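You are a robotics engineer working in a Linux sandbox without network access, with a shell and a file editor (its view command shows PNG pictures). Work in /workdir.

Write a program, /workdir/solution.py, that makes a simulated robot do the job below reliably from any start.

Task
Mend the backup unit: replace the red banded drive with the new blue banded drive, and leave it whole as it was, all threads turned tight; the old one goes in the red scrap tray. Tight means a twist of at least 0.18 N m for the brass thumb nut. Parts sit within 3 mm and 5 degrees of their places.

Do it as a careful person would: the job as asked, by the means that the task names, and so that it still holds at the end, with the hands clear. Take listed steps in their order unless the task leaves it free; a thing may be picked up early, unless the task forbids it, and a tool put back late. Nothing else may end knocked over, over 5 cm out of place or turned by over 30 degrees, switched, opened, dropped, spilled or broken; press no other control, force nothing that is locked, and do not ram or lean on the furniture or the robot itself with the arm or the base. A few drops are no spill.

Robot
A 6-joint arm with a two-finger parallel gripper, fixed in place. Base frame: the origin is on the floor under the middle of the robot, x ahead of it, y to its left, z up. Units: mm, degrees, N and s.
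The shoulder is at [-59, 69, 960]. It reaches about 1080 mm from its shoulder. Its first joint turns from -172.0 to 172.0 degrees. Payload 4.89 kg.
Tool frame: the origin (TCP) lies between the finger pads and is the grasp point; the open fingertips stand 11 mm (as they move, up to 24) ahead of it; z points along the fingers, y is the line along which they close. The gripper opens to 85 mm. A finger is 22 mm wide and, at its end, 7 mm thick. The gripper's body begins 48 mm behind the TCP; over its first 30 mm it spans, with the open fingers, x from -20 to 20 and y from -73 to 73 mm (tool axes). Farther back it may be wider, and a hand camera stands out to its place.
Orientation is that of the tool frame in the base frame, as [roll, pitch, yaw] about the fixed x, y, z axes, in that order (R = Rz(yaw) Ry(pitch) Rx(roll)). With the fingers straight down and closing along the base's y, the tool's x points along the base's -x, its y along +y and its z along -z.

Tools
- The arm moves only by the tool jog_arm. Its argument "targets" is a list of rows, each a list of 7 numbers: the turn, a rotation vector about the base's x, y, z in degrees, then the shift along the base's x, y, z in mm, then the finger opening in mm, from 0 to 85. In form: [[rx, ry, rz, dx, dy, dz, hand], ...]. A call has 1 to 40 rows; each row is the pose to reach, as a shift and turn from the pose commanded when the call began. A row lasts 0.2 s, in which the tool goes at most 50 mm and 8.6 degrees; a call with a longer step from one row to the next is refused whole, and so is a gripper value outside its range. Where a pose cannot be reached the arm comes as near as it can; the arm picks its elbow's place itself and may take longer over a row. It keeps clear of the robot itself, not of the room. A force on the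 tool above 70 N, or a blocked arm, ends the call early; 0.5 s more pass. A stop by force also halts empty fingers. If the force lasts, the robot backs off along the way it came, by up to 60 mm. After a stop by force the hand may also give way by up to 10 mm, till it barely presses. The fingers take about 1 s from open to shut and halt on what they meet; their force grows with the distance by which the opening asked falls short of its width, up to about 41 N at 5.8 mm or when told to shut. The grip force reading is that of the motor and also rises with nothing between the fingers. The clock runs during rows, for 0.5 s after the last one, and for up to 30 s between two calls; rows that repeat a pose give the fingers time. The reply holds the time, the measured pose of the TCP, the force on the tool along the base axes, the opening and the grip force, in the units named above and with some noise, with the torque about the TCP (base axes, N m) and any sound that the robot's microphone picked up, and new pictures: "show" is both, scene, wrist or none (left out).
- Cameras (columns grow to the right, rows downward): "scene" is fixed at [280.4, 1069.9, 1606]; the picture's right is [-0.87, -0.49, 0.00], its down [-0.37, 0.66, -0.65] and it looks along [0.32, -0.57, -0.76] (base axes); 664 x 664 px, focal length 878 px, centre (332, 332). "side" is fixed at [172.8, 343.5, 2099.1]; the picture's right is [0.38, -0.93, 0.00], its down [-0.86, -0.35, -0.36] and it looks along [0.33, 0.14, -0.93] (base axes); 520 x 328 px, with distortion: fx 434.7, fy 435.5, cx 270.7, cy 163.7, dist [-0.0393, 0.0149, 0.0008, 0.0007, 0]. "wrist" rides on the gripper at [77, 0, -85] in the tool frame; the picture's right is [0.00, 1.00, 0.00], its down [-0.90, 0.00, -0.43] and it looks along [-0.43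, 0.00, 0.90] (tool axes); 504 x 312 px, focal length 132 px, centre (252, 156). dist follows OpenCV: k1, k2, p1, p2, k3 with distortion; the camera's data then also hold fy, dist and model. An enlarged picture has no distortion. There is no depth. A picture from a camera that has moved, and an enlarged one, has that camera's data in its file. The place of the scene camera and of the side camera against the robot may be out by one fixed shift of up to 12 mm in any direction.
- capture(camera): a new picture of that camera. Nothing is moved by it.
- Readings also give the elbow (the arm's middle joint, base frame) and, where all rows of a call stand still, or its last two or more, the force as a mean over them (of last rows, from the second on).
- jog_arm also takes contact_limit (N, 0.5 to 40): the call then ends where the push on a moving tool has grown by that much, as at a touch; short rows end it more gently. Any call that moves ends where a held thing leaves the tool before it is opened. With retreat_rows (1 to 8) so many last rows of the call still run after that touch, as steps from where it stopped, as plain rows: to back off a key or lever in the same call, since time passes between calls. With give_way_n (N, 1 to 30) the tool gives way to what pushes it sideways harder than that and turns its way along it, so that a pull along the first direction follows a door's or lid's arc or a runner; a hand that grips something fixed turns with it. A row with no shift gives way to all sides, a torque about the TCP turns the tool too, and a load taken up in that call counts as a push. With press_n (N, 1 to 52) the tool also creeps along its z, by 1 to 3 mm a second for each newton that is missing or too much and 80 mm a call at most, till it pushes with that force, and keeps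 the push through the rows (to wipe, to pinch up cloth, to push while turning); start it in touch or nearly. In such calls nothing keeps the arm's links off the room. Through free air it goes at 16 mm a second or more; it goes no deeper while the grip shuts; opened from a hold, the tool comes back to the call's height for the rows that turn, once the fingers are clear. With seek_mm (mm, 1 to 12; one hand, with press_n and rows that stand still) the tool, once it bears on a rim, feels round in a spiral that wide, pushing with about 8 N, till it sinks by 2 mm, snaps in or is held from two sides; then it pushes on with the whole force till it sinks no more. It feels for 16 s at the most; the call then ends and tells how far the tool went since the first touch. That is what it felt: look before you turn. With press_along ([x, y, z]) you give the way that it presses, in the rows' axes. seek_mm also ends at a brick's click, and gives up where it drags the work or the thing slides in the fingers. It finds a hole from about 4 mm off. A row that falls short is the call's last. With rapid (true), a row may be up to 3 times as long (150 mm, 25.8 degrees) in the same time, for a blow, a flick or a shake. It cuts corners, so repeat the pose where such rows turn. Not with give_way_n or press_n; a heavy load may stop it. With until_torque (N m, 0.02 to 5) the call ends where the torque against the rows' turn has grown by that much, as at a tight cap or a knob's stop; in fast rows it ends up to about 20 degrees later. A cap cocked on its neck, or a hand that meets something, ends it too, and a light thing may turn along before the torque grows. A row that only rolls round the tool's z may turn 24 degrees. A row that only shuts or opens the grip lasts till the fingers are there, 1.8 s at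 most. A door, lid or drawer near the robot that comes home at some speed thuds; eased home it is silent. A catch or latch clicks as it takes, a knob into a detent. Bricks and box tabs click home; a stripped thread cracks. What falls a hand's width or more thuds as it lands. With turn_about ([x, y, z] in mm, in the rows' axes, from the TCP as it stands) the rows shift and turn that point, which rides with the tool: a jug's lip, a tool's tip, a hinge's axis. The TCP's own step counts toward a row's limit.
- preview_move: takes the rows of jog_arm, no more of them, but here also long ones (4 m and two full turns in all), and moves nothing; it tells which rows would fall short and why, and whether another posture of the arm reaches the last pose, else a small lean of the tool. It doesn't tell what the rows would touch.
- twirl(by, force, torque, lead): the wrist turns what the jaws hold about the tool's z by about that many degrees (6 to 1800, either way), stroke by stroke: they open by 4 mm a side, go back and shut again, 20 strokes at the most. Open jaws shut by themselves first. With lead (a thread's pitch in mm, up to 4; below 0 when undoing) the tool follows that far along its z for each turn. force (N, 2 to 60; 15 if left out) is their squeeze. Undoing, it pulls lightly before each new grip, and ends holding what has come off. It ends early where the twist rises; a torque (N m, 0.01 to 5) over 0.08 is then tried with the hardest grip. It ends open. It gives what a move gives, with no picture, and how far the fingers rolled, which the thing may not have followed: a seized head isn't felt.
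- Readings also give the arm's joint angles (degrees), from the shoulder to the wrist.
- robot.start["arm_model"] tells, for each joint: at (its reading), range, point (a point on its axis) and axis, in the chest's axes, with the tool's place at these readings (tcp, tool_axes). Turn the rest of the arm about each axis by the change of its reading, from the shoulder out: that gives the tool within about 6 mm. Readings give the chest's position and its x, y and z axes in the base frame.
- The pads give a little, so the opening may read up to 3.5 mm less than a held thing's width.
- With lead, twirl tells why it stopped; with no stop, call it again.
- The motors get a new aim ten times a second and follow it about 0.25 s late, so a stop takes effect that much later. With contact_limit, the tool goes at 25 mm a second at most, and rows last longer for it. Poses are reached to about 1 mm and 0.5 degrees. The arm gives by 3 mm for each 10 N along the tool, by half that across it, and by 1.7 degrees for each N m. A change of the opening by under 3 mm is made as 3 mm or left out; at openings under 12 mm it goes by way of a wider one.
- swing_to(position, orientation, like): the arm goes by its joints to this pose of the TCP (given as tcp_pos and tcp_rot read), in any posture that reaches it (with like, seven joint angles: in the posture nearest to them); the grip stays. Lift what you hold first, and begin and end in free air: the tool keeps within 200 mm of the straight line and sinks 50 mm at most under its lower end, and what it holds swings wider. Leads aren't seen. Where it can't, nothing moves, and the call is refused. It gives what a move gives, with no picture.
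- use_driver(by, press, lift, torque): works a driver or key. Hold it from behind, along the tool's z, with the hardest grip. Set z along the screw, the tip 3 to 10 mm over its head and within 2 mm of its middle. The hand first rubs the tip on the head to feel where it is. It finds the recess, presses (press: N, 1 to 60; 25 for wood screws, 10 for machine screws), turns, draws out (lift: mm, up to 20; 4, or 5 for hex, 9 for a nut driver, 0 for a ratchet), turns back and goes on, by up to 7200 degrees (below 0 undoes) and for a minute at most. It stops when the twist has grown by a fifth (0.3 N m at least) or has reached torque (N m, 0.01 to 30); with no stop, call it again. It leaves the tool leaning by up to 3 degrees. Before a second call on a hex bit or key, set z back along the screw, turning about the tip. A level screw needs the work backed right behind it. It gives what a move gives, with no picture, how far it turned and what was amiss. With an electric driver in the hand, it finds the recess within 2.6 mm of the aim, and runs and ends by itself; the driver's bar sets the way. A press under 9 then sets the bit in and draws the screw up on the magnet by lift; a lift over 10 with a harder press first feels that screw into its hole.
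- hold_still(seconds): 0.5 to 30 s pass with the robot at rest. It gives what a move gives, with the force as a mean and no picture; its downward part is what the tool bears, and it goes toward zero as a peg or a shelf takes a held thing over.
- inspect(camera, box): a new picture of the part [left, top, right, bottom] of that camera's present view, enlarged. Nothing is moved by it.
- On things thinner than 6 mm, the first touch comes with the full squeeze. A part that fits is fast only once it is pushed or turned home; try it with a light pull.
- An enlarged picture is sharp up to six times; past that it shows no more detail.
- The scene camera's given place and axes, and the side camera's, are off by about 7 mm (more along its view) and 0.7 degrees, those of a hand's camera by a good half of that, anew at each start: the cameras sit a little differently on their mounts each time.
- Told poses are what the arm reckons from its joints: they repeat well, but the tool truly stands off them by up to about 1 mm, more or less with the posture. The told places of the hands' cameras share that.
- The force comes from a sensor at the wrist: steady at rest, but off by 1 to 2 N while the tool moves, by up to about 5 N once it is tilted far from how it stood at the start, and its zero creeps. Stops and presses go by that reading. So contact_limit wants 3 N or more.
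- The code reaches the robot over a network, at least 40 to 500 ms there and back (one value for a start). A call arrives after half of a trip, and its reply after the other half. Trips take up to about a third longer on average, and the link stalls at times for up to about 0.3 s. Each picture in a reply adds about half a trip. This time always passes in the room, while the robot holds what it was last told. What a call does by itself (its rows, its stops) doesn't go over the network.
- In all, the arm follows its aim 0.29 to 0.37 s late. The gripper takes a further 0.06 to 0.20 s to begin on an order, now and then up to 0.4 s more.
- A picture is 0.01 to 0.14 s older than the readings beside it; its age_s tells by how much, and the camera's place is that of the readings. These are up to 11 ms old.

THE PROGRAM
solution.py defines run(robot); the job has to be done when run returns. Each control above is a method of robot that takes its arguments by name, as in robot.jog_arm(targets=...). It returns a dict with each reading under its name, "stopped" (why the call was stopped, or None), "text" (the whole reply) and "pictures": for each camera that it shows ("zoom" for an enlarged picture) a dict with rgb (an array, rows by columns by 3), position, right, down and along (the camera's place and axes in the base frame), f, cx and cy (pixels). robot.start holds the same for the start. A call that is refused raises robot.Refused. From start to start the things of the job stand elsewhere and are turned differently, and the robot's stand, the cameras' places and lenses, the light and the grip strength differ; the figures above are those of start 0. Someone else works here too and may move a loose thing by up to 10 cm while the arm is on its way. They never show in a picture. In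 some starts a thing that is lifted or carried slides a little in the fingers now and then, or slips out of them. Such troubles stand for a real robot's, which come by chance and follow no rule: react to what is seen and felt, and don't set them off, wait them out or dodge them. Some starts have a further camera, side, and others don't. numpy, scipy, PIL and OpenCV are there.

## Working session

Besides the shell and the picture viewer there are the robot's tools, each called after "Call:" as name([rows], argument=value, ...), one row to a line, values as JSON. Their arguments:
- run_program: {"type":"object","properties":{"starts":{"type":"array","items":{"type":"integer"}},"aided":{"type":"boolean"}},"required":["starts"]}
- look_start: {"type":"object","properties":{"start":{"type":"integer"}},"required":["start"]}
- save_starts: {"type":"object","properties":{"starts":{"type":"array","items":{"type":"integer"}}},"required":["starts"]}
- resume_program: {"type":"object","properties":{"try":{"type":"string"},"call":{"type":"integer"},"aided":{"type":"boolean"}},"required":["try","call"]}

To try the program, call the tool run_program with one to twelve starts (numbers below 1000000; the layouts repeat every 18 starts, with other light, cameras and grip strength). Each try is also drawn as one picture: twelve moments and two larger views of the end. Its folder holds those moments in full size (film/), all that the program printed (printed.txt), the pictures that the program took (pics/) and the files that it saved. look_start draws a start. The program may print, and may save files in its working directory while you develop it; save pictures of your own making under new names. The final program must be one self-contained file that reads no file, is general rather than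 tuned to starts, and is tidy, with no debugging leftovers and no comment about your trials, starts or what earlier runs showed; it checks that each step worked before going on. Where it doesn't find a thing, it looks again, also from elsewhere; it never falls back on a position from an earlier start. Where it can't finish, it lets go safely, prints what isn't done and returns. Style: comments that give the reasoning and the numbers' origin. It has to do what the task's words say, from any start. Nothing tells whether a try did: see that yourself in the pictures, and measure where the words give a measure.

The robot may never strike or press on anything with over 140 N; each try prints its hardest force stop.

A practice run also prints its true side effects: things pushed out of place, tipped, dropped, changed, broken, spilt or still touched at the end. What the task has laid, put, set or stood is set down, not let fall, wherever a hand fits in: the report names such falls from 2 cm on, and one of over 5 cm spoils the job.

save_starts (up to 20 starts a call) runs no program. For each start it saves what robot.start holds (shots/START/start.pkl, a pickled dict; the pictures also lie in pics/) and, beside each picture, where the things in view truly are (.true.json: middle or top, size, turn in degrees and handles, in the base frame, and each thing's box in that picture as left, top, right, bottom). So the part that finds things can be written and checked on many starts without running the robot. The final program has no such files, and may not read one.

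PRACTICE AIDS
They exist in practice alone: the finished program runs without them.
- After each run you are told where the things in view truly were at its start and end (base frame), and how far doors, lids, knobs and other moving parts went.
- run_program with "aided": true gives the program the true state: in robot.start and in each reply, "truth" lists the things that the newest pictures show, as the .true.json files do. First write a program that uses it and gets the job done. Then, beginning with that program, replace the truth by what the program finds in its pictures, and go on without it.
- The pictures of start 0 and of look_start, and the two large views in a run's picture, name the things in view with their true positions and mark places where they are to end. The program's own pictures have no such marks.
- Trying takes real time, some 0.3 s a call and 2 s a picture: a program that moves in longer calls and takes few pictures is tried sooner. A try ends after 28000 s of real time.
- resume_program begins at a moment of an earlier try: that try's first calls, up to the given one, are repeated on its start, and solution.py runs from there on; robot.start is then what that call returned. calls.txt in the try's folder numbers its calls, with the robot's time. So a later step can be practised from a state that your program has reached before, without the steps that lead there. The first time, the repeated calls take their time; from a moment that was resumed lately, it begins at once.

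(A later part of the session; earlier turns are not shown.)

```bash
cd /workdir && cut -c1-210 runs/011_start11/log.txt | sed -n 1,330p
```

```text
  #0 t0.0 [ 550.2  155.9 1139. ] [180.0, 0.0, -180.0] F [0. 0. 0.] Mz 0.00 w 85.1 gf 0.1  
> survey  []
  #1 t3.1 [ 449.4  549.8 1094.2] [180.0, 0.0, -180.0] F [-0.9 -0.1 -0.3] Mz 0.00 w 85.1 gf 0.2  
  #2 t4.4 [ 449.4  549.5 1064.7] [180.0, 0.0, 179.5] F [0.1 0.2 1. ] Mz 0.01 w 85.1 gf 0.0  
  #7 t9.0 [569.5 555.7 948.9] [179.9, 0.1, 180.0] F [-0.6  0.2  0. ] Mz -0.01 w 85.1 gf 0.0  
  (rest drift [-0.3  0.2  0.1] )
    fit1 share 0.98 moved [-0.9 -1.4 -3.3] rv[0. 0. 0.] -> [570.5 616.5 888.2] yaw 90.0 tilt 0.0  (0.0s)
    fit2 share 0.96 moved [-1.4 -1.4 -3.8] rv[0. 0. 0.] -> [570.6 492.  887.6] yaw 90.0 tilt 0.0  (0.0s)
> calibrate  []
   < calibrate [570.2 554.3 888.6] yaw 89.9 tilt 0.0 miss 0.00 mount [0. 0. 0.] rv[0. 0. 0.]
  #12 t13.2 [570.1 554.1 947. ] [-179.7, 19.8, -179.8] F [-0.6 -0.2  0.8] Mz 0.01 w 85.1 gf 0.0  
    fit3 share 0.99 moved [ 0.3 -1.7  1.6] rv[0. 0. 0.] -> [572.  616.6 890.2] yaw 89.9 tilt 0.0  (0.1s)
    fit4 share 0.96 moved [-0.5 -2.1  1.3] rv[0. 0. 0.] -> [572.1 491.9 889.9] yaw 89.9 tilt 0.0  (0.0s)
> calibrate  []
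   < calibrate [564.9 554.4 893.4] yaw 89.9 tilt 0.0 miss 0.03 mount [ 0.1 -2.7 -6.6] rv[ 0. -0.  0.]
  #17 t19.3 [565.5 554.2 950.8] [179.8, 0.0, -90.2] F [ 0.1 -0.2  0.3] Mz 0.01 w 85.1 gf 0.0  
    fit5 share 0.96 moved [-0.6  0.1 -0.5] rv[0. 0. 0.] -> [564.9 615.8 892.9] yaw 89.9 tilt 0.0  (0.0s)
    fit6 share 0.82 moved [-1.5 -0.2  2.4] rv[0. 0. 0.] -> [564.9 490.8 895.9] yaw 89.9 tilt 0.0  (0.0s)
> calibrate  []
   < calibrate [565.5 553.8 893.8] yaw 90.0 tilt 0.0 miss 0.06 mount [ 0.2 -1.6 -6.6] rv[ 0.1 -0.2 -0.1]
  #22 t25.3 [565.1 554.3 951.9] [179.7, 0.0, -0.2] F [-0.9 -0.5  0.5] Mz 0.00 w 85.1 gf 0.0  
    fit7 share 1.00 moved [-0.1  0.4 -0. ] rv[0. 0. 0.] -> [565.  615.7 893.8] yaw 90.0 tilt 0.0  (0.0s)
    fit8 share 0.97 moved [-0.3  0.7 -0.6] rv[0. 0. 0.] -> [564.8 491.5 893.3] yaw 90.0 tilt 0.0  (0.0s)
> calibrate  []
   < calibrate [565.3 553.7 893.7] yaw 90.2 tilt 0.0 miss 0.14 mount [ 0.4 -2.  -6.5] rv[ 0.1 -0.3 -0.2]
  #27 t35.9 [565.5 553.2 951.6] [-179.6, -0.2, 90.4] F [-0.2 -0.6  0.7] Mz 0.00 w 85.1 gf 0.2  
    fit9 share 0.95 moved [ 0.1 -0.1  0.8] rv[0. 0. 0.] -> [565.2 615.8 894.4] yaw 90.2 tilt 0.0  (0.0s)
    fit10 share 0.99 moved [-0.3  0.  -0.5] rv[0. 0. 0.] -> [565.5 491.4 893.2] yaw 90.2 tilt 0.0  (0.0s)
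> calibrate  []
   < calibrate [565.3 553.7 893.6] yaw 90.1 tilt 0.0 miss 0.15 mount [ 0.2 -2.1 -6.4] rv[ 0.  -0.2 -0.2]
  #32 t40.4 [564.8 553.6 951.9] [-179.9, -29.7, 89.6] F [-0.4 -1.5  0.5] Mz 0.00 w 85.1 gf 0.1  
    fit11 share 0.92 moved [-0.1 -0.2  1.4] rv[0. 0. 0.] -> [565.4 615.6 895. ] yaw 90.1 tilt 0.0  (0.0s)
    fit12 share 0.94 moved [ 0.3 -0.2  0.4] rv[0. 0. 0.] -> [565.7 492.  894. ] yaw 90.1 tilt 0.0  (0.0s)
> calibrate  []
   < calibrate [565.4 553.7 893.7] yaw 90.0 tilt 0.0 miss 0.16 mount [ 0.3 -2.1 -6.6] rv[ 0.  -0.3 -0.1]
    fit13 share 1.00 moved [4.1 5.7 0. ] rv[0.  0.  0.2] -> [566.  347.7 776.7] yaw -89.8 tilt 0.0  (0.1s)
> remove_nut thumb nut [62.0]
> unscrew thumb nut [62.0]
  #37 t45.5 [565.3 615.1 932.4] [179.8, 0.0, 56.7] F [-0.1 -0.7  0.6] Mz 0.00 w 37.6 gf 0.0  
  #38 t46.6 [565.8 616.5 928. ] [-179.7, -0.3, 56.7] F [-0.1 -0.9  1.3] Mz 0.01 w 37.6 gf 0.1  
  #39 t48.6 [565.2 615.9 900.7] [179.8, 0.0, 56.7] F [-0.4  0.   0.4] Mz 0.00 w 37.6 gf 0.0  
  #40 t49.8 [565.4 616.  901.7] [180.0, 0.4, 56.7] F [-0.4 -0.6 -0.7] Mz 0.01 w 37.6 gf 0.1  
  #41 t50.9 [565.9 615.2 901.6] [-179.7, -0.2, 56.7] F [-0.7  0.1 -0.3] Mz 0.00 w 37.6 gf 0.1  
  #42 t52.1 [565.4 615.8 900.8] [179.8, 0.0, 56.7] F [0.2 0.1 0.5] Mz 0.00 w 37.6 gf 0.1  
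  #43 t56.7 [564.5 615.5 901.7] [179.7, 0.0, 24.3] F [ 0.3 -0.3  0.6] Mz -0.02 w 26.0 gf 42.1  
  #44 t61.1 [564.6 615.4 901.9] [180.0, 0.1, 56.4] F [-0.2 -0.8  0.5] Mz 0.01 w 38.5 gf 0.0  
  #45 t65.6 [564.6 615.5 903.1] [180.0, 0.1, 24.2] F [ 0.  -0.9  0.8] Mz -0.04 w 26.0 gf 42.0  
  #46 t69.8 [564.7 615.5 902.9] [180.0, 0.1, 56.2] F [-0.8 -0.2  0.3] Mz 0.00 w 37.6 gf 0.1  
  #47 t74.1 [564.7 615.7 903.7] [179.9, 0.2, 24.2] F [-0.1 -1.1  1.1] Mz -0.03 w 26.0 gf 41.3  
  #48 t78.5 [564.8 615.7 903.2] [179.9, 0.1, 56.4] F [ 0.  -0.7  0.3] Mz -0.01 w 37.6 gf 0.1  
  #49 t83.1 [564.8 615.7 904.2] [179.9, 0.2, 24.3] F [0.2 0.  0.3] Mz -0.02 w 26.0 gf 41.5  
  #50 t84.7 [564.8 615.7 904.2] [179.9, 0.2, 24.4] F [ 0.1 -0.1 -6.6] Mz -0.01 w 26.0 gf 41.8  
  #51 t85.7 [564.8 615.7 904.2] [179.9, 0.2, 24.4] F [-1.1 -0.9  0.2] Mz 0.00 w 26.0 gf 41.7  
  #52 t90.0 [565.2 615.5 904.3] [179.9, 0.1, 56.3] F [-0.1  0.3  0.4] Mz -0.01 w 38.5 gf 0.1  
  #53 t94.6 [565.2 615.6 905.5] [179.9, 0.1, 24.5] F [ 0.1 -1.3  0.8] Mz -0.03 w 26.0 gf 41.7  
  #54 t96.1 [565.2 615.6 905.5] [179.9, 0.1, 24.5] F [ 0.3 -1.  -4.3] Mz 0.01 w 26.0 gf 41.2  
  #55 t97.1 [565.2 615.6 905.5] [179.9, 0.1, 24.5] F [-0.3 -1.8  0.6] Mz 0.02 w 26.0 gf 41.2  
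  #56 t101.5 [565.4 615.6 905.2] [179.9, 0.0, 56.4] F [-0.5 -0.4  0.3] Mz 0.00 w 38.5 gf 0.1  
  #57 t105.8 [565.3 615.8 906.2] [180.0, 0.0, 24.3] F [-0.5 -0.7  0.8] Mz -0.03 w 25.5 gf 42.0  
  #58 t107.4 [565.3 615.8 906.2] [180.0, 0.0, 24.3] F [-0.6 -0.5 -4.4] Mz 0.00 w 25.5 gf 41.5  
  #59 t108.3 [565.3 615.8 906.2] [180.0, 0.0, 24.3] F [-1.3 -1.1  0.7] Mz 0.00 w 25.5 gf 41.4  
  #60 t112.7 [565.  615.5 906.4] [179.9, 0.2, 56.2] F [-0.2  0.1  0.2] Mz 0.00 w 38.5 gf 0.2  
  #61 t117.2 [564.8 615.8 906.8] [179.7, 0.2, 24.4] F [-0.2 -1.1  0.3] Mz 0.00 w 25.5 gf 41.8  
  #62 t118.8 [564.7 615.7 909.4] [179.7, 0.2, 24.4] F [-0.1 -0.8 -0.7] Mz -0.01 w 25.5 gf 41.5  
> lift thumb nut []
  #63 t120.6 [564.7 615.9 925.5] [179.7, 0.2, 24.3] F [-0.4 -1.2 -0.1] Mz -0.02 w 25.5 gf 41.9  
  #64 t121.7 [564.7 615.8 935.5] [179.7, 0.2, 24.4] F [-0.4 -0.3 -0.5] Mz 0.00 w 25.5 gf 42.0  
> in_hand thumb nut []
    fit14 share 0.95 moved [ 0.1 -0.2 -1.3] rv[ 0.1 -0.3  0. ] -> [564.9 615.6 927.6] yaw 24.4 tilt 0.3  (0.1s)
   < in_hand True held [0.1 0.2 7.8] rv[-179.9    0.2    0.5] TRUE [565.0, 616.0, 918.0] y46.0 t0 | [565.0, 492.0, 883.0] y-90.0 t0
> park  []
> bring  [75, 12]
  #67 t125.4 [397.2 554.5 936.8] [179.9, 0.1, 30.0] F [-0.1 -0.1 -0.3] Mz 0.00 w 25.5 gf 41.3  
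  #68 t127.2 [397.4 553.  843.6] [179.9, 0.3, 30.0] F [-0.4 -0.1  0.6] Mz 0.01 w 25.5 gf 42.0  
> in_hand thumb nut []
    fit15 share 0.97 moved [ 0.1 -0.   0.2] rv[ 0.1  0.  -0. ] -> [397.7 552.9 836. ] yaw 30.1 tilt 0.1  (0.1s)
   < in_hand True held [0.2 0.2 7.7] rv[-179.7    0.2    0.5] TRUE [397.0, 553.0, 826.0] y52.0 t0 | [565.0, 492.0, 883.0] y-90.0 t0
  #71 t132.0 [396.9 554.  780.2] [179.8, 0.3, 30.0] F [0.4 0.  0.8] Mz 0.01 w 25.5 gf 41.7  
> touch_down  []
  #72 t134.2 [397.1 553.8 767.7] [179.8, 0.3, 30.0] F [-0.3  0.1  0.9] Mz 0.01 w 25.5 gf 41.7 stopped in row 7: the force on the tool changed by as much a 
   < touch_down -0.744287071533904
> release  []
  #73 t135.6 [397.1 553.8 767.7] [179.9, 0.3, 30.0] F [-0.3  0.1  0.8] Mz 0.01 w 44.4 gf 0.0  
  #74 t136.7 [396.6 553.8 807.9] [179.9, 0.3, 30.0] F [-0.5 -0.6  0.3] Mz -0.01 w 44.4 gf 0.2  
> remove_nut thumb nut [-62.0]
> unscrew thumb nut [-62.0]
  #75 t138.3 [397.3 554.1 932.3] [179.8, 0.4, 29.6] F [ 0.1 -0.5  0.2] Mz 0.00 w 38.5 gf 0.0  
  #76 t147.1 [554.2 495.8 932.6] [-179.5, 0.1, 73.9] F [-0.1 -0.6  1.3] Mz -0.01 w 38.5 gf 0.1  
  #77 t148.7 [565.3 491.7 932.5] [-179.9, 0.0, 50.4] F [-0.6 -0.3  0.6] Mz -0.01 w 38.5 gf 0.1  
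  #78 t149.8 [565.4 492.  927.4] [-179.9, 0.0, 50.4] F [-0.2 -0.1  0.9] Mz 0.01 w 38.5 gf 0.0  
  #79 t151.8 [565.2 491.8 901.1] [-179.9, 0.0, 49.9] F [-0.5 -0.3  0.7] Mz 0.01 w 38.5 gf 0.1  
  #80 t152.9 [565.9 490.9 901.1] [179.6, 0.2, 50.4] F [-0.7  0.5  0.5] Mz 0.02 w 38.5 gf 0.1  
  #81 t154.1 [565.4 491.8 902.2] [-179.9, 0.0, 50.4] F [-0.7  0.2  0. ] Mz 0.00 w 38.5 gf 0.0  
  #82 t158.4 [565.3 491.6 903.3] [-179.6, -0.2, 18.0] F [ 0.  -1.   0.9] Mz 0.00 w 25.5 gf 41.8  
  #83 t162.8 [565.1 491.8 902.8] [-179.6, -0.1, 50.1] F [ 0.6 -1.1  0.3] Mz 0.00 w 38.5 gf 0.0  
  #84 t167.4 [565.2 491.7 903.8] [-179.7, -0.1, 18.2] F [-0.2 -0.2  0.2] Mz -0.04 w 25.5 gf 42.4  
  #85 t171.9 [564.9 492.2 903.7] [-179.6, -0.1, 49.9] F [ 0.2 -1.   0.3] Mz 0.01 w 38.5 gf 0.0  
  #86 t176.4 [565.1 491.5 905. ] [-179.7, -0.1, 18.0] F [-0.4 -0.8  1.2] Mz -0.03 w 25.5 gf 41.8  
  #87 t180.8 [565.  491.8 904.8] [-179.6, -0.1, 50.2] F [-0.4 -0.4  0.9] Mz 0.00 w 37.6 gf 0.1  
  #88 t185.2 [565.7 491.8 905.5] [-179.6, -0.1, 18.0] F [-0.6 -0.6  0.8] Mz -0.02 w 26.0 gf 41.4  
  #89 t186.8 [565.7 491.8 905.5] [-179.7, -0.1, 18.0] F [-0.2 -0.7 -4.4] Mz 0.02 w 26.0 gf 41.7  
  #90 t187.8 [565.7 491.8 905.5] [-179.7, -0.1, 18.0] F [-1.2 -1.5  0.3] Mz 0.01 w 26.0 gf 42.6  
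  #91 t191.9 [565.3 492.3 905.6] [-179.6, -0.1, 50.2] F [ 0.5 -1.2  0.2] Mz -0.01 w 37.6 gf 0.1  
  #92 t196.3 [565.8 492.  906.7] [-179.6, -0.2, 18.2] F [ 1.6 -2.9  0.6] Mz -0.03 w 26.0 gf 41.5  
  #93 t197.8 [565.8 492.  906.7] [-179.6, -0.2, 18.0] F [ 0.5 -0.7 -4.3] Mz 0.02 w 26.0 gf 42.4  
  #94 t198.8 [565.8 492.  906.7] [-179.6, -0.2, 18.0] F [-1.  -0.7  0.5] Mz 0.02 w 26.0 gf 42.0  
  #95 t203.2 [565.1 491.9 906.1] [-179.8, 0.0, 50.0] F [-0.4 -1.1  0.9] Mz 0.01 w 37.6 gf 0.1  
  #96 t207.5 [565.5 491.9 907.2] [-179.8, 0.0, 18.0] F [ 0.5 -0.5  0.5] Mz -0.03 w 26.0 gf 41.8  
  #97 t209.1 [565.5 492.  907.2] [-179.8, 0.0, 18.0] F [ 0.4 -0.5 -7.3] Mz 0.01 w 26.0 gf 41.4  
  #98 t210.1 [565.5 492.  907.2] [-179.8, 0.0, 18.0] F [-1.2 -1.4  0.1] Mz 0.01 w 26.0 gf 42.2  
  #99 t214.4 [565.3 492.1 907.3] [-179.6, -0.1, 50.0] F [-0.1 -0.9  0.2] Mz 0.00 w 37.6 gf 0.1  
  #100 t219.0 [565.3 491.8 907.8] [-179.7, -0.1, 18.1] F [-0.6 -0.6  0.8] Mz 0.00 w 26.0 gf 41.9  
  #101 t220.5 [565.2 491.7 910.8] [-179.8, -0.1, 18.0] F [ 0.  -0.8 -0.1] Mz 0.00 w 26.0 gf 41.9  
> lift thumb nut []
  #102 t222.1 [565.2 491.6 926.3] [-179.7, -0.2, 18.0] F [ 0.4 -0.3 -0.4] Mz -0.02 w 26.0 gf 41.9  
  #103 t223.2 [565.1 491.6 935.7] [-179.8, -0.1, 18.0] F [ 0.1 -0.6  0. ] Mz -0.01 w 26.0 gf 41.7  
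> in_hand thumb nut []
    fit16 share 0.99 moved [-0.  -0.  -1.3] rv[ 0.  -0.8 -0. ] -> [565.1 491.6 927.7] yaw 18.0 tilt 0.9  (0.1s)
   < in_hand True held [-0.1  0.1  7.9] rv[-180.    -0.     1.3] TRUE [397.0, 555.0, 750.0] y52.0 t0 | [564.0, 492.0, 917.0] y46.0 t0
> park  []
> bring  [75, 12]
  #106 t227.4 [401.3 646.5 937.3] [179.9, 0.9, 30.1] F [-0.1 -0.4  0.1] Mz 0.00 w 26.0 gf 42.1  
  #107 t229.3 [401.8 645.3 843.4] [179.9, 0.6, 30.0] F [ 0.1 -1.  -0.4] Mz 0.00 w 26.0 gf 41.7  
> in_hand thumb nut []
    fit17 share 0.98 moved [-0.   0.1 -0.1] rv[ 0.   0.1 -0. ] -> [401.6 645.1 835.4] yaw 30.0 tilt 0.1  (0.1s)
   < in_hand True held [-0.2  0.1  8. ] rv[-179.9    0.     1.1] TRUE [397.0, 555.0, 750.0] y52.0 t0 | [401.0, 645.0, 825.0] y58.0 t1
  #110 t234.0 [401.6 646.5 780.9] [179.9, 0.6, 30.0] F [ 0.4 -0.9  0.3] Mz 0.00 w 26.0 gf 42.2  
> touch_down  []
  #111 t236.2 [401.5 646.4 768.5] [179.9, 0.6, 30.0] F [-0.5 -0.1  1.2] Mz 0.01 w 26.0 gf 41.8 stopped in row 7: the force on the tool changed by as much a 
   < touch_down -0.1782020006168068
> release  []
  #112 t237.5 [401.4 646.4 768.5] [179.9, 0.6, 30.0] F [-0.6 -0.2  0.6] Mz 0.01 w 43.6 gf 0.0  
  #113 t238.7 [401.  646.5 808.4] [179.9, 0.9, 30.0] F [-0.6 -0.8  0.1] Mz -0.01 w 43.6 gf 0.1  
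> remove lid []
> take lid []
  #114 t240.2 [401.1 646.2 932.8] [179.9, 0.9, 30.0] F [-0.4  0.  -0.1] Mz -0.01 w 39.6 gf 0.0  
  #115 t244.4 [565.5 553.6 939.6] [-179.8, -0.1, -90.0] F [-0.4  0.   0.3] Mz -0.01 w 39.6 gf 0.1  
> confirm lid [(3, 3, 1, 0, 0, 3)]
    fit18 share 0.92 moved [-0.1  0.3 -0.1] rv[0. 0. 0.] -> [565.  553.6 873.7] yaw 90.0 tilt 0.0  (0.1s)
   < confirm [565.  553.6 873.7] yaw 90.0 tilt 0.0 TRUE [565.0, 554.0, 859.0] y-90.0 t0
  #118 t247.5 [565.3 553.4 924.1] [-179.8, -0.1, -89.9] F [-0.7 -0.3  0.7] Mz 0.01 w 39.6 gf 0.0  
> confirm lid [(3, 3, 1, 0, 0, 3)]
    fit19 share 0.90 moved [-0.2 -0.  -0.3] rv[ 0.   0.  -0.1] -> [565.  553.5 873.3] yaw 90.0 tilt 0.0  (0.1s)
   < confirm [565.  553.5 873.3] yaw 90.0 tilt 0.0 TRUE [565.0, 554.0, 859.0] y-90.0 t0
  #121 t250.1 [565.3 553.7 920.1] [179.9, 0.3, -89.9] F [ 0.4 -0.2  0.3] Mz 0.01 w 39.6 gf 0.0  
  #122 t251.3 [564.4 553.6 921.2] [179.8, -0.2, -90.3] F [-0.7 -0.5  0.5] Mz 0.00 w 39.6 gf 0.0  
  #123 t252.5 [565.4 553.9 920.4] [-179.7, 0.1, -90.4] F [-0.1 -1.6  0.4] Mz 0.00 w 39.6 gf 0.0  
  #124 t254.2 [565.  553.2 899. ] [179.8, -0.2, -89.8] F [ 0.  -0.1  0.8] Mz 0.00 w 39.6 gf 0.1  
  #125 t255.4 [565.  553.2 899.1] [179.9, -0.2, -89.8] F [-0.2 -0.2  0.8] Mz 0.00 w 39.6 gf 0.0  
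  #126 t256.9 [565.1 553.2 899.1] [-179.7, 0.1, -89.8] F [ 0.4 -0.3  1. ] Mz -0.01 w 14.1 gf 41.9  
> lift lid []
  #127 t260.5 [564.9 552.9 965. ] [-179.7, 0.1, -89.8] F [-0.2 -0.1 -1.8] Mz -0.01 w 14.1 gf 41.6  
  #128 t261.7 [565.  553.1 982.4] [-179.7, 0.1, -89.8] F [-0.2 -0.4 -1.1] Mz -0.01 w 14.1 gf 42.0  
> in_hand lid []
  (rest drift [0.1 0.  0.7] )
    fit20 share 0.83 moved [ 0.6  0.1 -0.2] rv[-0.  -0.7 -0.2] -> [565.  554.  956.5] yaw 90.0 tilt 0.8  (0.2s)
   < in_hand True held [-0.8  0.2 26.6] rv[ -0.4 179.3   0. ] TRUE [565.0, 554.0, 943.0] y-90.0 t0
> park  []
> bring  [75, 12]
  #131 t265.9 [369.7 405.3 984.4] [179.9, -0.5, -89.9] F [ 0.5  0.5 -0.7] Mz -0.01 w 14.1 gf 41.3  
  #132 t267.6 [369.2 404.8 890.7] [179.8, -0.6, -89.9] F [-0.4  0.2 -0.5] Mz 0.00 w 14.1 gf 41.7  
> in_hand lid []
    fit21 share 0.86 moved [ 0.1 -0.   0. ] rv[-0.1 -0.3  0.1] -> [368.9 405.4 864.1] yaw 90.0 tilt 0.4  (0.1s)
   < in_hand True held [-0.8  0.2 26.8] rv[ -0.1 179.1   0.1] TRUE [369.0, 405.0, 850.0] y-90.0 t1
  #135 t272.5 [369.6 405.7 827.3] [180.0, -1.1, -89.9] F [-0.8  0.  -0.6] Mz 0.00 w 14.1 gf 41.6  
> touch_down  []
  #136 t274.6 [369.7 405.7 815.9] [-180.0, -1.0, -89.9] F [-0.3  0.   0.2] Mz 0.00 w 14.1 gf 42.1 stopped in row 7: the force on the tool changed by as much a 
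   < touch_down 0.36437556431678786
> release  []
  #137 t276.2 [369.7 405.7 815.9] [-180.0, -1.0, -89.9] F [-0.4 -0.1  1.1] Mz 0.00 w 40.5 gf 0.0  
  #138 t277.3 [369.8 405.8 856. ] [-180.0, -1.0, -89.9] F [ 0.3 -0.4 -0.6] Mz -0.02 w 40.5 gf 0.0  
> remove clamp bar []
> take clamp bar []
  #139 t278.7 [369.4 405.5 932.5] [-180.0, -1.0, -89.9] F [-0.3  0.   0.6] Mz 0.00 w 37.2 gf 0.0  
  #140 t280.9 [565.5 553.5 932.9] [179.8, -0.1, -89.8] F [-0.9 -0.9  0.7] Mz -0.01 w 37.2 gf 0.1  
  #141 t282.1 [565.6 553.4 925.7] [179.9, -0.1, -90.3] F [-0.1 -0.6  1.3] Mz -0.01 w 37.2 gf 0.0  
> confirm clamp bar [(3, 3, 1, 0, 0, 3)]
    fit22 share 0.76 moved [-0.2  0.4  0.7] rv[ 0.   0.  -0.1] -> [565.  553.5 871.4] yaw 89.9 tilt 0.0  (0.1s)
   < confirm [565.  553.5 871.4] yaw 89.9 tilt 0.0 TRUE [565.0, 554.0, 865.0] y-90.0 t0
  #144 t284.8 [565.1 554.3 911.5] [-179.8, 0.1, -89.9] F [ 0.2 -0.8  1.2] Mz 0.00 w 37.2 gf 0.1  
> confirm clamp bar [(3, 3, 1, 0, 0, 3)]
    fit23 share 0.80 moved [-0.  0. -0.] rv[0. 0. 0.] -> [565.  553.5 871.4] yaw 89.9 tilt 0.0  (0.1s)
   < confirm [565.  553.5 871.4] yaw 89.9 tilt 0.0 TRUE [565.0, 554.0, 865.0] y-90.0 t0
  #147 t287.4 [564.8 553.  908.6] [-179.8, 0.1, -89.9] F [0.4 0.1 1.2] Mz 0.00 w 37.2 gf 0.0  
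  #148 t288.5 [565.9 553.5 909. ] [179.7, -0.2, -90.4] F [-0.1  0.   0.9] Mz 0.00 w 37.2 gf 0.0  
  #149 t289.7 [564.2 553.8 908.8] [-179.8, 0.1, -89.9] F [0.4 0.2 1.3] Mz -0.01 w 37.2 gf 0.0  
  #150 t291.5 [564.9 553.  887.3] [-179.9, 0.1, -89.9] F [ 0.3 -0.8  1. ] Mz -0.01 w 37.2 gf 0.1  
  #151 t292.6 [565.2 554.3 886.4] [179.7, -0.2, -90.4] F [ 0.  -1.4  1.5] Mz 0.00 w 37.2 gf 0.1  
  #152 t293.8 [564.9 552.5 886.6] [-179.8, 0.1, -89.9] F [ 0.1 -1.3  0.5] Mz 0.00 w 37.2 gf 0.1  
  #153 t295.0 [565.3 554.1 887.5] [-179.8, 0.1, -89.9] F [ 0.2 -1.2  0.9] Mz -0.01 w 37.2 gf 0.1  
  #154 t296.5 [565.4 554.1 887.5] [179.7, -0.1, -89.9] F [-0.1 -1.2  0.9] Mz -0.01 w 18.0 gf 41.3  
> lift clamp bar []
  #155 t298.7 [565.2 554.1 917.8] [179.7, -0.2, -89.9] F [-0.3 -0.6 -0.2] Mz -0.01 w 18.0 gf 41.9  
  #156 t299.8 [565.1 554.  935.6] [179.7, -0.2, -89.9] F [ 0.  -0.3  0. ] Mz -0.01 w 18.0 gf 41.6  
> in_hand clamp bar []
    fit24 share 0.94 moved [-0.3  0.2  1.1] rv[-0.   1.2 -0. ] -> [564.9 553.  920.5] yaw 90.1 tilt 1.4  (0.1s)
   < in_hand True held [ 0.9  0.2 14.9] rv[   0.1 -178.8   -0. ] TRUE [565.0, 554.0, 913.0] y-90.0 t0
> park  []
> bring  [75, 12]
  #159 t304.6 [361.2 794.3 935.7] [-179.9, 1.5, -90.0] F [ 0.2 -0.3  0.9] Mz 0.00 w 18.0 gf 41.8  
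  #160 t306.4 [361.5 794.5 840.5] [-180.0, 1.4, -90.0] F [-0.9 -0.6  0.7] Mz -0.01 w 18.0 gf 41.6  
> in_hand clamp bar []
    fit25 share 0.99 moved [ 1.1 -0.  -3.5] rv[-0.  -2.3  0.1] -> [361.4 795.1 822.1] yaw 90.0 tilt 2.5  (0.1s)
   < in_hand True held [-0.2  0.1 18.5] rv[  0.  178.8   0. ] TRUE [361.0, 795.0, 819.0] y-90.0 t2
  #163 t310.9 [361.4 793.7 781.1] [179.8, -1.4, -90.0] F [-0.1  0.   0.2] Mz 0.01 w 18.0 gf 41.7  
> touch_down  []
  #164 t313.3 [362.5 794.5 768. ] [-179.9, -0.9, -90.0] F [-0.2 -0.8  1.9] Mz -0.01 w 18.0 gf 42.1 stopped in row 7: the force on the tool changed by as much a 
   < touch_down -1.1912686132862973
> release  []
  #165 t314.6 [361.7 793.7 767.7] [-179.6, -1.3, -90.1] F [ 0.1 -1.1  0.9] Mz 0.00 w 37.6 gf 0.0  
  #166 t315.8 [361.9 793.9 807.8] [-179.6, -1.3, -90.1] F [-0.7  0.8  0.4] Mz -0.01 w 37.6 gf 0.1  
> find_old_drive  []
  #167 t317.4 [361.6 793.7 932.2] [-179.6, -1.3, -90.1] F [-0.2  0.1 -0.1] Mz -0.01 w 37.6 gf 0.1  
  #168 t322.9 [565.9 488.6 943.9] [179.9, 0.1, 89.9] F [ 0.2 -0.1  0.2] Mz 0.00 w 37.6 gf 0.1  
> scrap_old_drive  []
> find_tray  []
  #171 t327.6 [ 630.4  348.1 1004.3] [179.8, -0.2, 179.8] F [0.2 0.1 0.6] Mz 0.00 w 37.6 gf 0.0  
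    fit26 share 0.64 moved [-0.3 -1.3  0. ] rv[ 0.   0.  -0.7] -> [567.6 349.5 776.7] yaw 89.3 tilt 0.0  (0.1s)
> take red banded drive []
  #174 t332.3 [565.8 552.9 932.1] [180.0, 0.0, -89.8] F [ 0.1 -0.4  0.7] Mz 0.00 w 85.1 gf 0.0  
  #175 t333.7 [565.6 553.9 889.2] [180.0, 0.0, -89.8] F [ 0.  -0.7  0.4] Mz 0.01 w 85.1 gf 0.0  
> confirm red banded drive [(3, 3, 1, 0, 0, 3)]
    fit27 share 0.52 moved [ 0.2  0.2 -1.3] rv[ 0.   0.  -0.1] -> [565.1 554.  859.4] yaw 89.9 tilt 0.0  (0.1s)
   < confirm [565.1 554.  859.4] yaw 89.9 tilt 0.0 TRUE [565.0, 554.0, 810.0] y-90.0 t0 | [565.0, 349.0, 763.0] y-90.0 t0
  #178 t336.7 [565.  554.3 872.6] [180.0, 0.0, -89.8] F [ 0.1 -0.8  0.9] Mz 0.00 w 85.1 gf 0.1  
> confirm red banded drive [(3, 3, 1, 0, 0, 3)]
    fit28 share 0.58 moved [ 0.4  0.1 -0.3] rv[ 0.  0. -0.] -> [565.1 554.3 859.1] yaw 89.9 tilt 0.0  (0.1s)
   < confirm [565.1 554.3 859.1] yaw 89.9 tilt 0.0 TRUE [565.0, 554.0, 810.0] y-90.0 t0 | [565.0, 349.0, 763.0] y-90.0 t0
  #181 t339.3 [565.3 554.5 869.7] [180.0, 0.0, -90.3] F [ 0.1 -0.7  1.3] Mz -0.01 w 85.1 gf 0.1  
  #182 t341.1 [564.7 554.1 847.3] [180.0, 0.0, -90.3] F [-0.1  0.1  1.1] Mz 0.00 w 85.1 gf 0.0  
  #183 t342.2 [565.6 554.6 847.2] [180.0, 0.0, -90.3] F [-0.4 -0.4  1.2] Mz 0.00 w 85.1 gf 0.1  
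  #184 t343.4 [564.6 553.9 847.2] [-180.0, 0.0, -89.8] F [ 0.  -0.1  1.4] Mz 0.00 w 85.1 gf 0.0  
  #185 t344.5 [565.6 554.6 847.2] [-180.0, 0.0, -90.3] F [ 0.1 -0.7  1.9] Mz 0.01 w 85.1 gf 0.0  
  #186 t346.5 [565.3 554.6 847.4] [179.9, 0.0, -90.3] F [-0.2 -0.5  1.7] Mz 0.01 w 70.0 gf 40.9  
> lift red banded drive []
  #187 t350.3 [565.2 554.6 917.6] [179.9, 0.0, -90.3] F [ 0.   0.9 -0.4] Mz -0.02 w 70.0 gf 41.5  pop
  #188 t351.9 [565.  554.3 997.1] [179.9, 0.0, -90.3] F [-0.3  0.2 -0.6] Mz -0.02 w 70.0 gf 41.5  
> in_hand red banded drive []
    fit29 share 0.73 moved [ 0.2  0.2 -0.4] rv[-0.2  0.2  0.2] -> [ 564.9  554.2 1008.6] yaw 89.9 tilt 0.2  (0.2s)
   < in_hand True held [  0.2   0.3 -11.6] rv[  -0.3 -179.8   -0.3] TRUE [565.0, 554.0, 960.0] y-90.0 t0 | [565.0, 349.0, 763.0] y-90.0 t0
  #191 t359.1 [567.3 340.3 997. ] [179.9, -44.8, 89.7] F [ 0.2 -1.2  0.2] Mz 0.07 w 70.0 gf 41.3  
  #192 t361.1 [567.7 340.1 865.4] [-179.8, -45.1, 89.0] F [-0.1 -1.4  0.4] Mz 0.05 w 70.0 gf 41.1  
> in_hand red banded drive []
    fit30 share 0.74 moved [ 0.5  0.1 -0.1] rv[ 0.   1.3 -0.2] -> [567.9 331.8 873.3] yaw -91.0 tilt 46.6  (0.2s)
   < in_hand True held [ -0.4   0.3 -11.5] rv[  -0.  -178.5   -0.3] TRUE [568.0, 367.0, 840.0] y89.0 t45 | [565.0, 349.0, 763.0] y-90.0 t0
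  #195 t363.7 [567.6 338.9 864.2] [-179.8, -45.1, 89.0] F [ 0.3 -1.5 -0.2] Mz 0.08 w 70.0 gf 40.5  
  #196 t366.8 [567.5 338.5 818.4] [179.9, -44.6, 89.8] F [ 0.5 -1.5  0.3] Mz 0.09 w 70.0 gf 41.0 stopped in row 11: the force on the tool changed by as much  
  #197 t371.2 [567.8 314.7 779. ] [-180.0, -45.8, 89.7] F [ 0.3 -2.2  7. ] Mz 0.17 w 70.0 gf 41.2  
  #198 t372.9 [567.7 314.5 778.6] [-179.9, -46.0, 89.6] F [ 0.4 -1.4  2. ] Mz 0.08 w 80.1 gf 0.0  
  #199 t374.5 [567.1 285.6 856.8] [179.8, -44.9, 89.7] F [-0.1 -2.1  0.9] Mz 0.03 w 80.1 gf 0.1  
> fit_new_drive  []
> examine blue banded drive []
  #200 t375.8 [567.  285.7 933. ] [179.8, -44.9, 89.8] F [-0.1 -1.3  1.5] Mz 0.03 w 80.1 gf 0.1  
  #201 t379.4 [589.9 713.7 933.5] [179.8, 0.1, 179.9] F [-0.1 -0.4  0.5] Mz 0.00 w 80.1 gf 0.0  
  #204 t382.0 [630.5 679.  934. ] [-179.7, -0.1, -179.6] F [-0.4 -0.3  0.6] Mz 0.00 w 80.1 gf 0.0  
    ident31 share 0.78 moved [ 0.  -0.4  2.7] rv[ 0.3 -0.1  0.1] -> [565.8 723.8 848.5] yaw 90.1 tilt 0.3  (1.0s)
   < examine True TRUE [565.0, 724.0, 800.0] y-90.0 t0
> take blue banded drive [(0, 10, 20, 25, 30, 35, 40)]
  #207 t387.7 [565.5 723.9 932.6] [179.8, -0.1, -90.4] F [-0.5 -0.8  0.4] Mz 0.00 w 85.1 gf 0.1  
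  #208 t389.0 [566.2 724.  876.8] [179.4, 0.2, -89.5] F [ 0.2 -0.6  1.3] Mz 0.01 w 85.1 gf 0.0  
> confirm blue banded drive [(3, 3, 1, 0, 0, 3)]
  (rest drift [-0.5 -0.4  0.3] )
    fit32 share 0.51 moved [0.4 0.5 0.4] rv[0. 0. 0.] -> [565.3 724.1 848.9] yaw 90.2 tilt 0.3  (0.1s)
   < confirm [565.3 724.1 848.9] yaw 90.2 tilt 0.3 TRUE [565.0, 724.0, 800.0] y-90.0 t0
  #211 t391.8 [565.1 724.6 862. ] [-179.9, 0.1, -89.9] F [ 0.2 -1.4  1.4] Mz 0.00 w 85.1 gf 0.0  
> confirm blue banded drive [(3, 3, 1, 0, 0, 3)]
    fit33 share 0.50 moved [ 0.2 -0.  -0.3] rv[-0. -0.  0.] -> [565.3 724.3 848.6] yaw 90.2 tilt 0.3  (0.1s)
   < confirm [565.3 724.3 848.6] yaw 90.2 tilt 0.3 TRUE [565.0, 724.0, 800.0] y-90.0 t0
  #214 t394.4 [565.4 724.5 858.8] [179.9, 0.1, -89.9] F [ 0.3 -0.2  1.3] Mz 0.01 w 85.1 gf 0.0  
  #215 t396.1 [565.3 724.4 837.1] [179.9, 0.1, -89.9] F [-0.5 -0.8  1.2] Mz 0.00 w 85.1 gf 0.1  
  #216 t397.3 [565.9 723.6 837.5] [179.2, 0.2, -89.9] F [ 0.1 -0.6  1.1] Mz -0.01 w 85.1 gf 0.2  
  #217 t398.4 [565.2 724.7 836.3] [179.9, 0.1, -89.9] F [ 0.2 -1.   1. ] Mz 0.00 w 85.1 gf 0.0  
  #218 t399.6 [564.9 724.6 837.5] [179.9, 0.1, -89.9] F [ 0.7 -1.1  1.4] Mz 0.00 w 85.1 gf 0.0  
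  #219 t401.6 [565.  724.6 837.7] [179.9, 0.1, -89.9] F [ 0.4 -0.7  1.6] Mz -0.01 w 70.0 gf 41.0  
> lift blue banded drive []
  #220 t404.1 [564.5 724.1 873.8] [179.9, 0.1, -89.9] F [ 0.9 -0.7 -0.7] Mz -0.01 w 70.0 gf 40.8  
  #221 t406.1 [558.3 714.5 997.3] [179.8, 0.1, -89.9] F [ 0.7 -1.1 -0.7] Mz -0.01 w 70.0 gf 41.1  
> in_hand blue banded drive []
    fit34 share 0.66 moved [-0.1  0.2  0.4] rv[-0.2 -0.6  0.1] -> [ 558.2  714.1 1008.8] yaw 90.2 tilt 0.7  (0.2s)
   < in_hand True held [  0.5   0.1 -11.5] rv[  0.2 179.4   0.1] TRUE [558.0, 714.0, 959.0] y-90.0 t0
> seat  [65.0]
> bring  [73.0, 73.0]
  #224 t409.8 [564.8 554.  997.3] [179.6, -0.6, -89.8] F [ 0.1 -0.1 -0.7] Mz 0.00 w 70.0 gf 40.9  
  #225 t411.4 [566.  554.1 921.9] [-179.7, -0.7, -90.3] F [ 0.3 -0.8 -0.4] Mz 0.00 w 70.0 gf 41.5  
> in_hand blue banded drive []
    fit35 share 0.64 moved [-0.1  0.   0.3] rv[-0.  -0.1 -0. ] -> [565.8 553.6 933.7] yaw 89.8 tilt 0.4  (0.2s)
   < in_hand True held [  0.6   0.2 -11.6] rv[  0.1 179.2   0.1] TRUE [566.0, 553.0, 884.0] y-90.0 t1 | [565.0, 522.0, 810.0] y-90.0 t0
> in_hand blue banded drive []
    fit36 share 0.66 moved [ 0.1  0.  -0. ] rv[-0.   0.1 -0. ] -> [565.7 553.7 933.7] yaw 89.8 tilt 0.4  (0.2s)
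   < in_hand True held [  0.6   0.2 -11.5] rv[  0.1 179.3   0.2] TRUE [566.0, 553.0, 884.0] y-90.0 t1 | [565.0, 522.0, 810.0] y-90.0 t0
  #230 t415.4 [565.9 554.  917.4] [179.6, -0.6, -90.3] F [ 0.1 -0.6 -0.5] Mz 0.00 w 70.0 gf 41.4  
  #231 t416.6 [565.2 555.  917.2] [179.9, -1.0, -89.8] F [ 0.  -0.4  0.3] Mz 0.00 w 70.0 gf 41.1  
  #232 t417.8 [565.3 553.5 917.6] [180.0, -0.4, -90.3] F [ 0.2 -1.3 -0.7] Mz 0.00 w 70.0 gf 40.8  
> touch_down  []
  #233 t419.7 [565.4 554.2 907.5] [180.0, -0.1, -90.1] F [ 0.4 -1.2  0.5] Mz 0.03 w 70.0 gf 40.7 stopped in row 6: the force on the tool changed by as much a 
  #234 t421.0 [565.1 554.5 906.3] [-179.9, -0.3, -90.0] F [-0.4  0.  -0.2] Mz 0.02 w 70.0 gf 41.3 stopped in row 3: the force on the tool changed by as much a 
> in_hand blue banded drive []
  (rest drift [ 0.4 -0.1  0.4] )
    fit37 share 0.70 moved [-0.  -0.4  0.3] rv[-0.   0.1 -0.2] -> [565.3 554.  918.1] yaw 89.9 tilt 0.4  (0.2s)
   < in_hand True held [  0.4   0.2 -11.4] rv[ -0.1 179.5   0.3] TRUE [565.0, 554.0, 869.0] y-90.0 t0 | [565.0, 522.0, 810.0] y-90.0 t0
   < touch_down 57.40398833194183
  #237 t447.3 [564.3 554.3 848.7] [-179.7, -3.1, -87.3] F [-0.   0.3  2.5] Mz -0.07 w 70.0 gf 40.9  
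> touch_down  []
  #238 t448.4 [564.4 554.7 848.7] [-179.8, -2.1, -88.0] F [ 2.7 -3.   1.9] Mz 0.03 w 70.0 gf 41.0 stopped in row 2: the force on the tool changed by as much a 
   < touch_down -0.5897593195521722
  #239 t449.8 [564.3 554.5 848.7] [-179.8, -2.0, -88.1] F [ 5.8 -5.7  3.3] Mz 0.26 w 70.0 gf 40.9  
  #240 t451.2 [564.3 554.6 848.7] [-179.8, -2.0, -88.1] F [ 5.3 -6.   7.1] Mz 0.25 w 70.0 gf 41.6  
  #241 t452.6 [564.3 554.6 848.6] [-179.8, -2.0, -88.1] F [ 4.9 -6.4  9.1] Mz 0.25 w 70.0 gf 41.0  
  #242 t453.9 [564.3 554.6 848.5] [-179.8, -2.0, -88.1] F [ 4.3 -6.9 12.7] Mz 0.25 w 70.0 gf 41.3  
  #243 t455.3 [564.2 554.7 848.5] [-179.8, -2.0, -88.1] F [ 3.8 -7.3 15. ] Mz 0.27 w 70.0 gf 41.8  
  #244 t456.6 [564.2 554.7 848.4] [-179.8, -2.0, -88.1] F [ 3.4 -7.6 16.9] Mz 0.27 w 70.0 gf 41.5  
  #245 t458.0 [564.5 554.3 847.3] [-180.0, -1.8, -88.2] F [ 4.3 -8.7 18.9] Mz 0.23 w 70.0 gf 41.3  snap
  #246 t458.9 [564.5 554.3 847.4] [-180.0, -1.8, -88.2] F [ 5.9 -7.   9.4] Mz 0.21 w 70.0 gf 41.0  
> release  []
  #247 t461.3 [564.6 554.1 847.4] [-180.0, -1.8, -88.2] F [ 0.3 -0.7  0.6] Mz 0.00 w 85.1 gf 0.0  
  #248 t462.5 [561.7 556.4 883.2] [179.7, -1.4, -88.2] F [-0.1 -1.   0.6] Mz -0.01 w 85.1 gf 0.1  
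> refit clamp bar [-23.0]
> take clamp bar []
  #249 t463.9 [561.7 556.4 932.6] [179.7, -1.4, -88.2] F [ 0.2 -1.   0.7] Mz -0.02 w 38.5 gf 0.1  
  #250 t466.4 [362.7 794.4 932.7] [-179.8, 0.1, -90.3] F [-0.4 -1.6  0.5] Mz -0.01 w 38.5 gf 0.1  
  #251 t468.0 [362.5 794.3 845.7] [179.8, -0.1, -89.9] F [-0.1 -0.7  0.8] Mz 0.00 w 38.5 gf 0.1  
> confirm clamp bar [(3, 3, 1, 0, 0, 3)]
    fit38 share 1.00 moved [-1.3  0.5 -0. ] rv[ 0.   0.  -0.4] -> [361.9 793.1 750.7] yaw 89.6 tilt 0.0  (0.1s)
   < confirm [361.9 793.1 750.7] yaw 89.6 tilt 0.0 TRUE [361.0, 793.0, 745.0] y-90.0 t0
  #254 t472.4 [361.6 792.6 791. ] [-179.9, 0.1, -90.3] F [ 0.5 -0.1  1.7] Mz 0.00 w 38.5 gf 0.0  
> confirm clamp bar [(3, 3, 1, 0, 0, 3)]
    fit39 share 1.00 moved [ 0.   0.2 -0.3] rv[0.  0.  0.1] -> [361.7 793.1 750.4] yaw 89.8 tilt 0.0  (0.1s)
   < confirm [361.7 793.1 750.4] yaw 89.8 tilt 0.0 TRUE [361.0, 793.0, 745.0] y-90.0 t0
  #257 t474.9 [362.4 793.2 787.8] [-179.9, 0.1, -90.4] F [ 0.5 -0.6  1.5] Mz -0.01 w 38.5 gf 0.0  
  #258 t476.1 [361.  793.6 788. ] [179.7, -0.2, -90.3] F [ 0.6 -1.3  1.4] Mz -0.01 w 38.5 gf 0.2  
```

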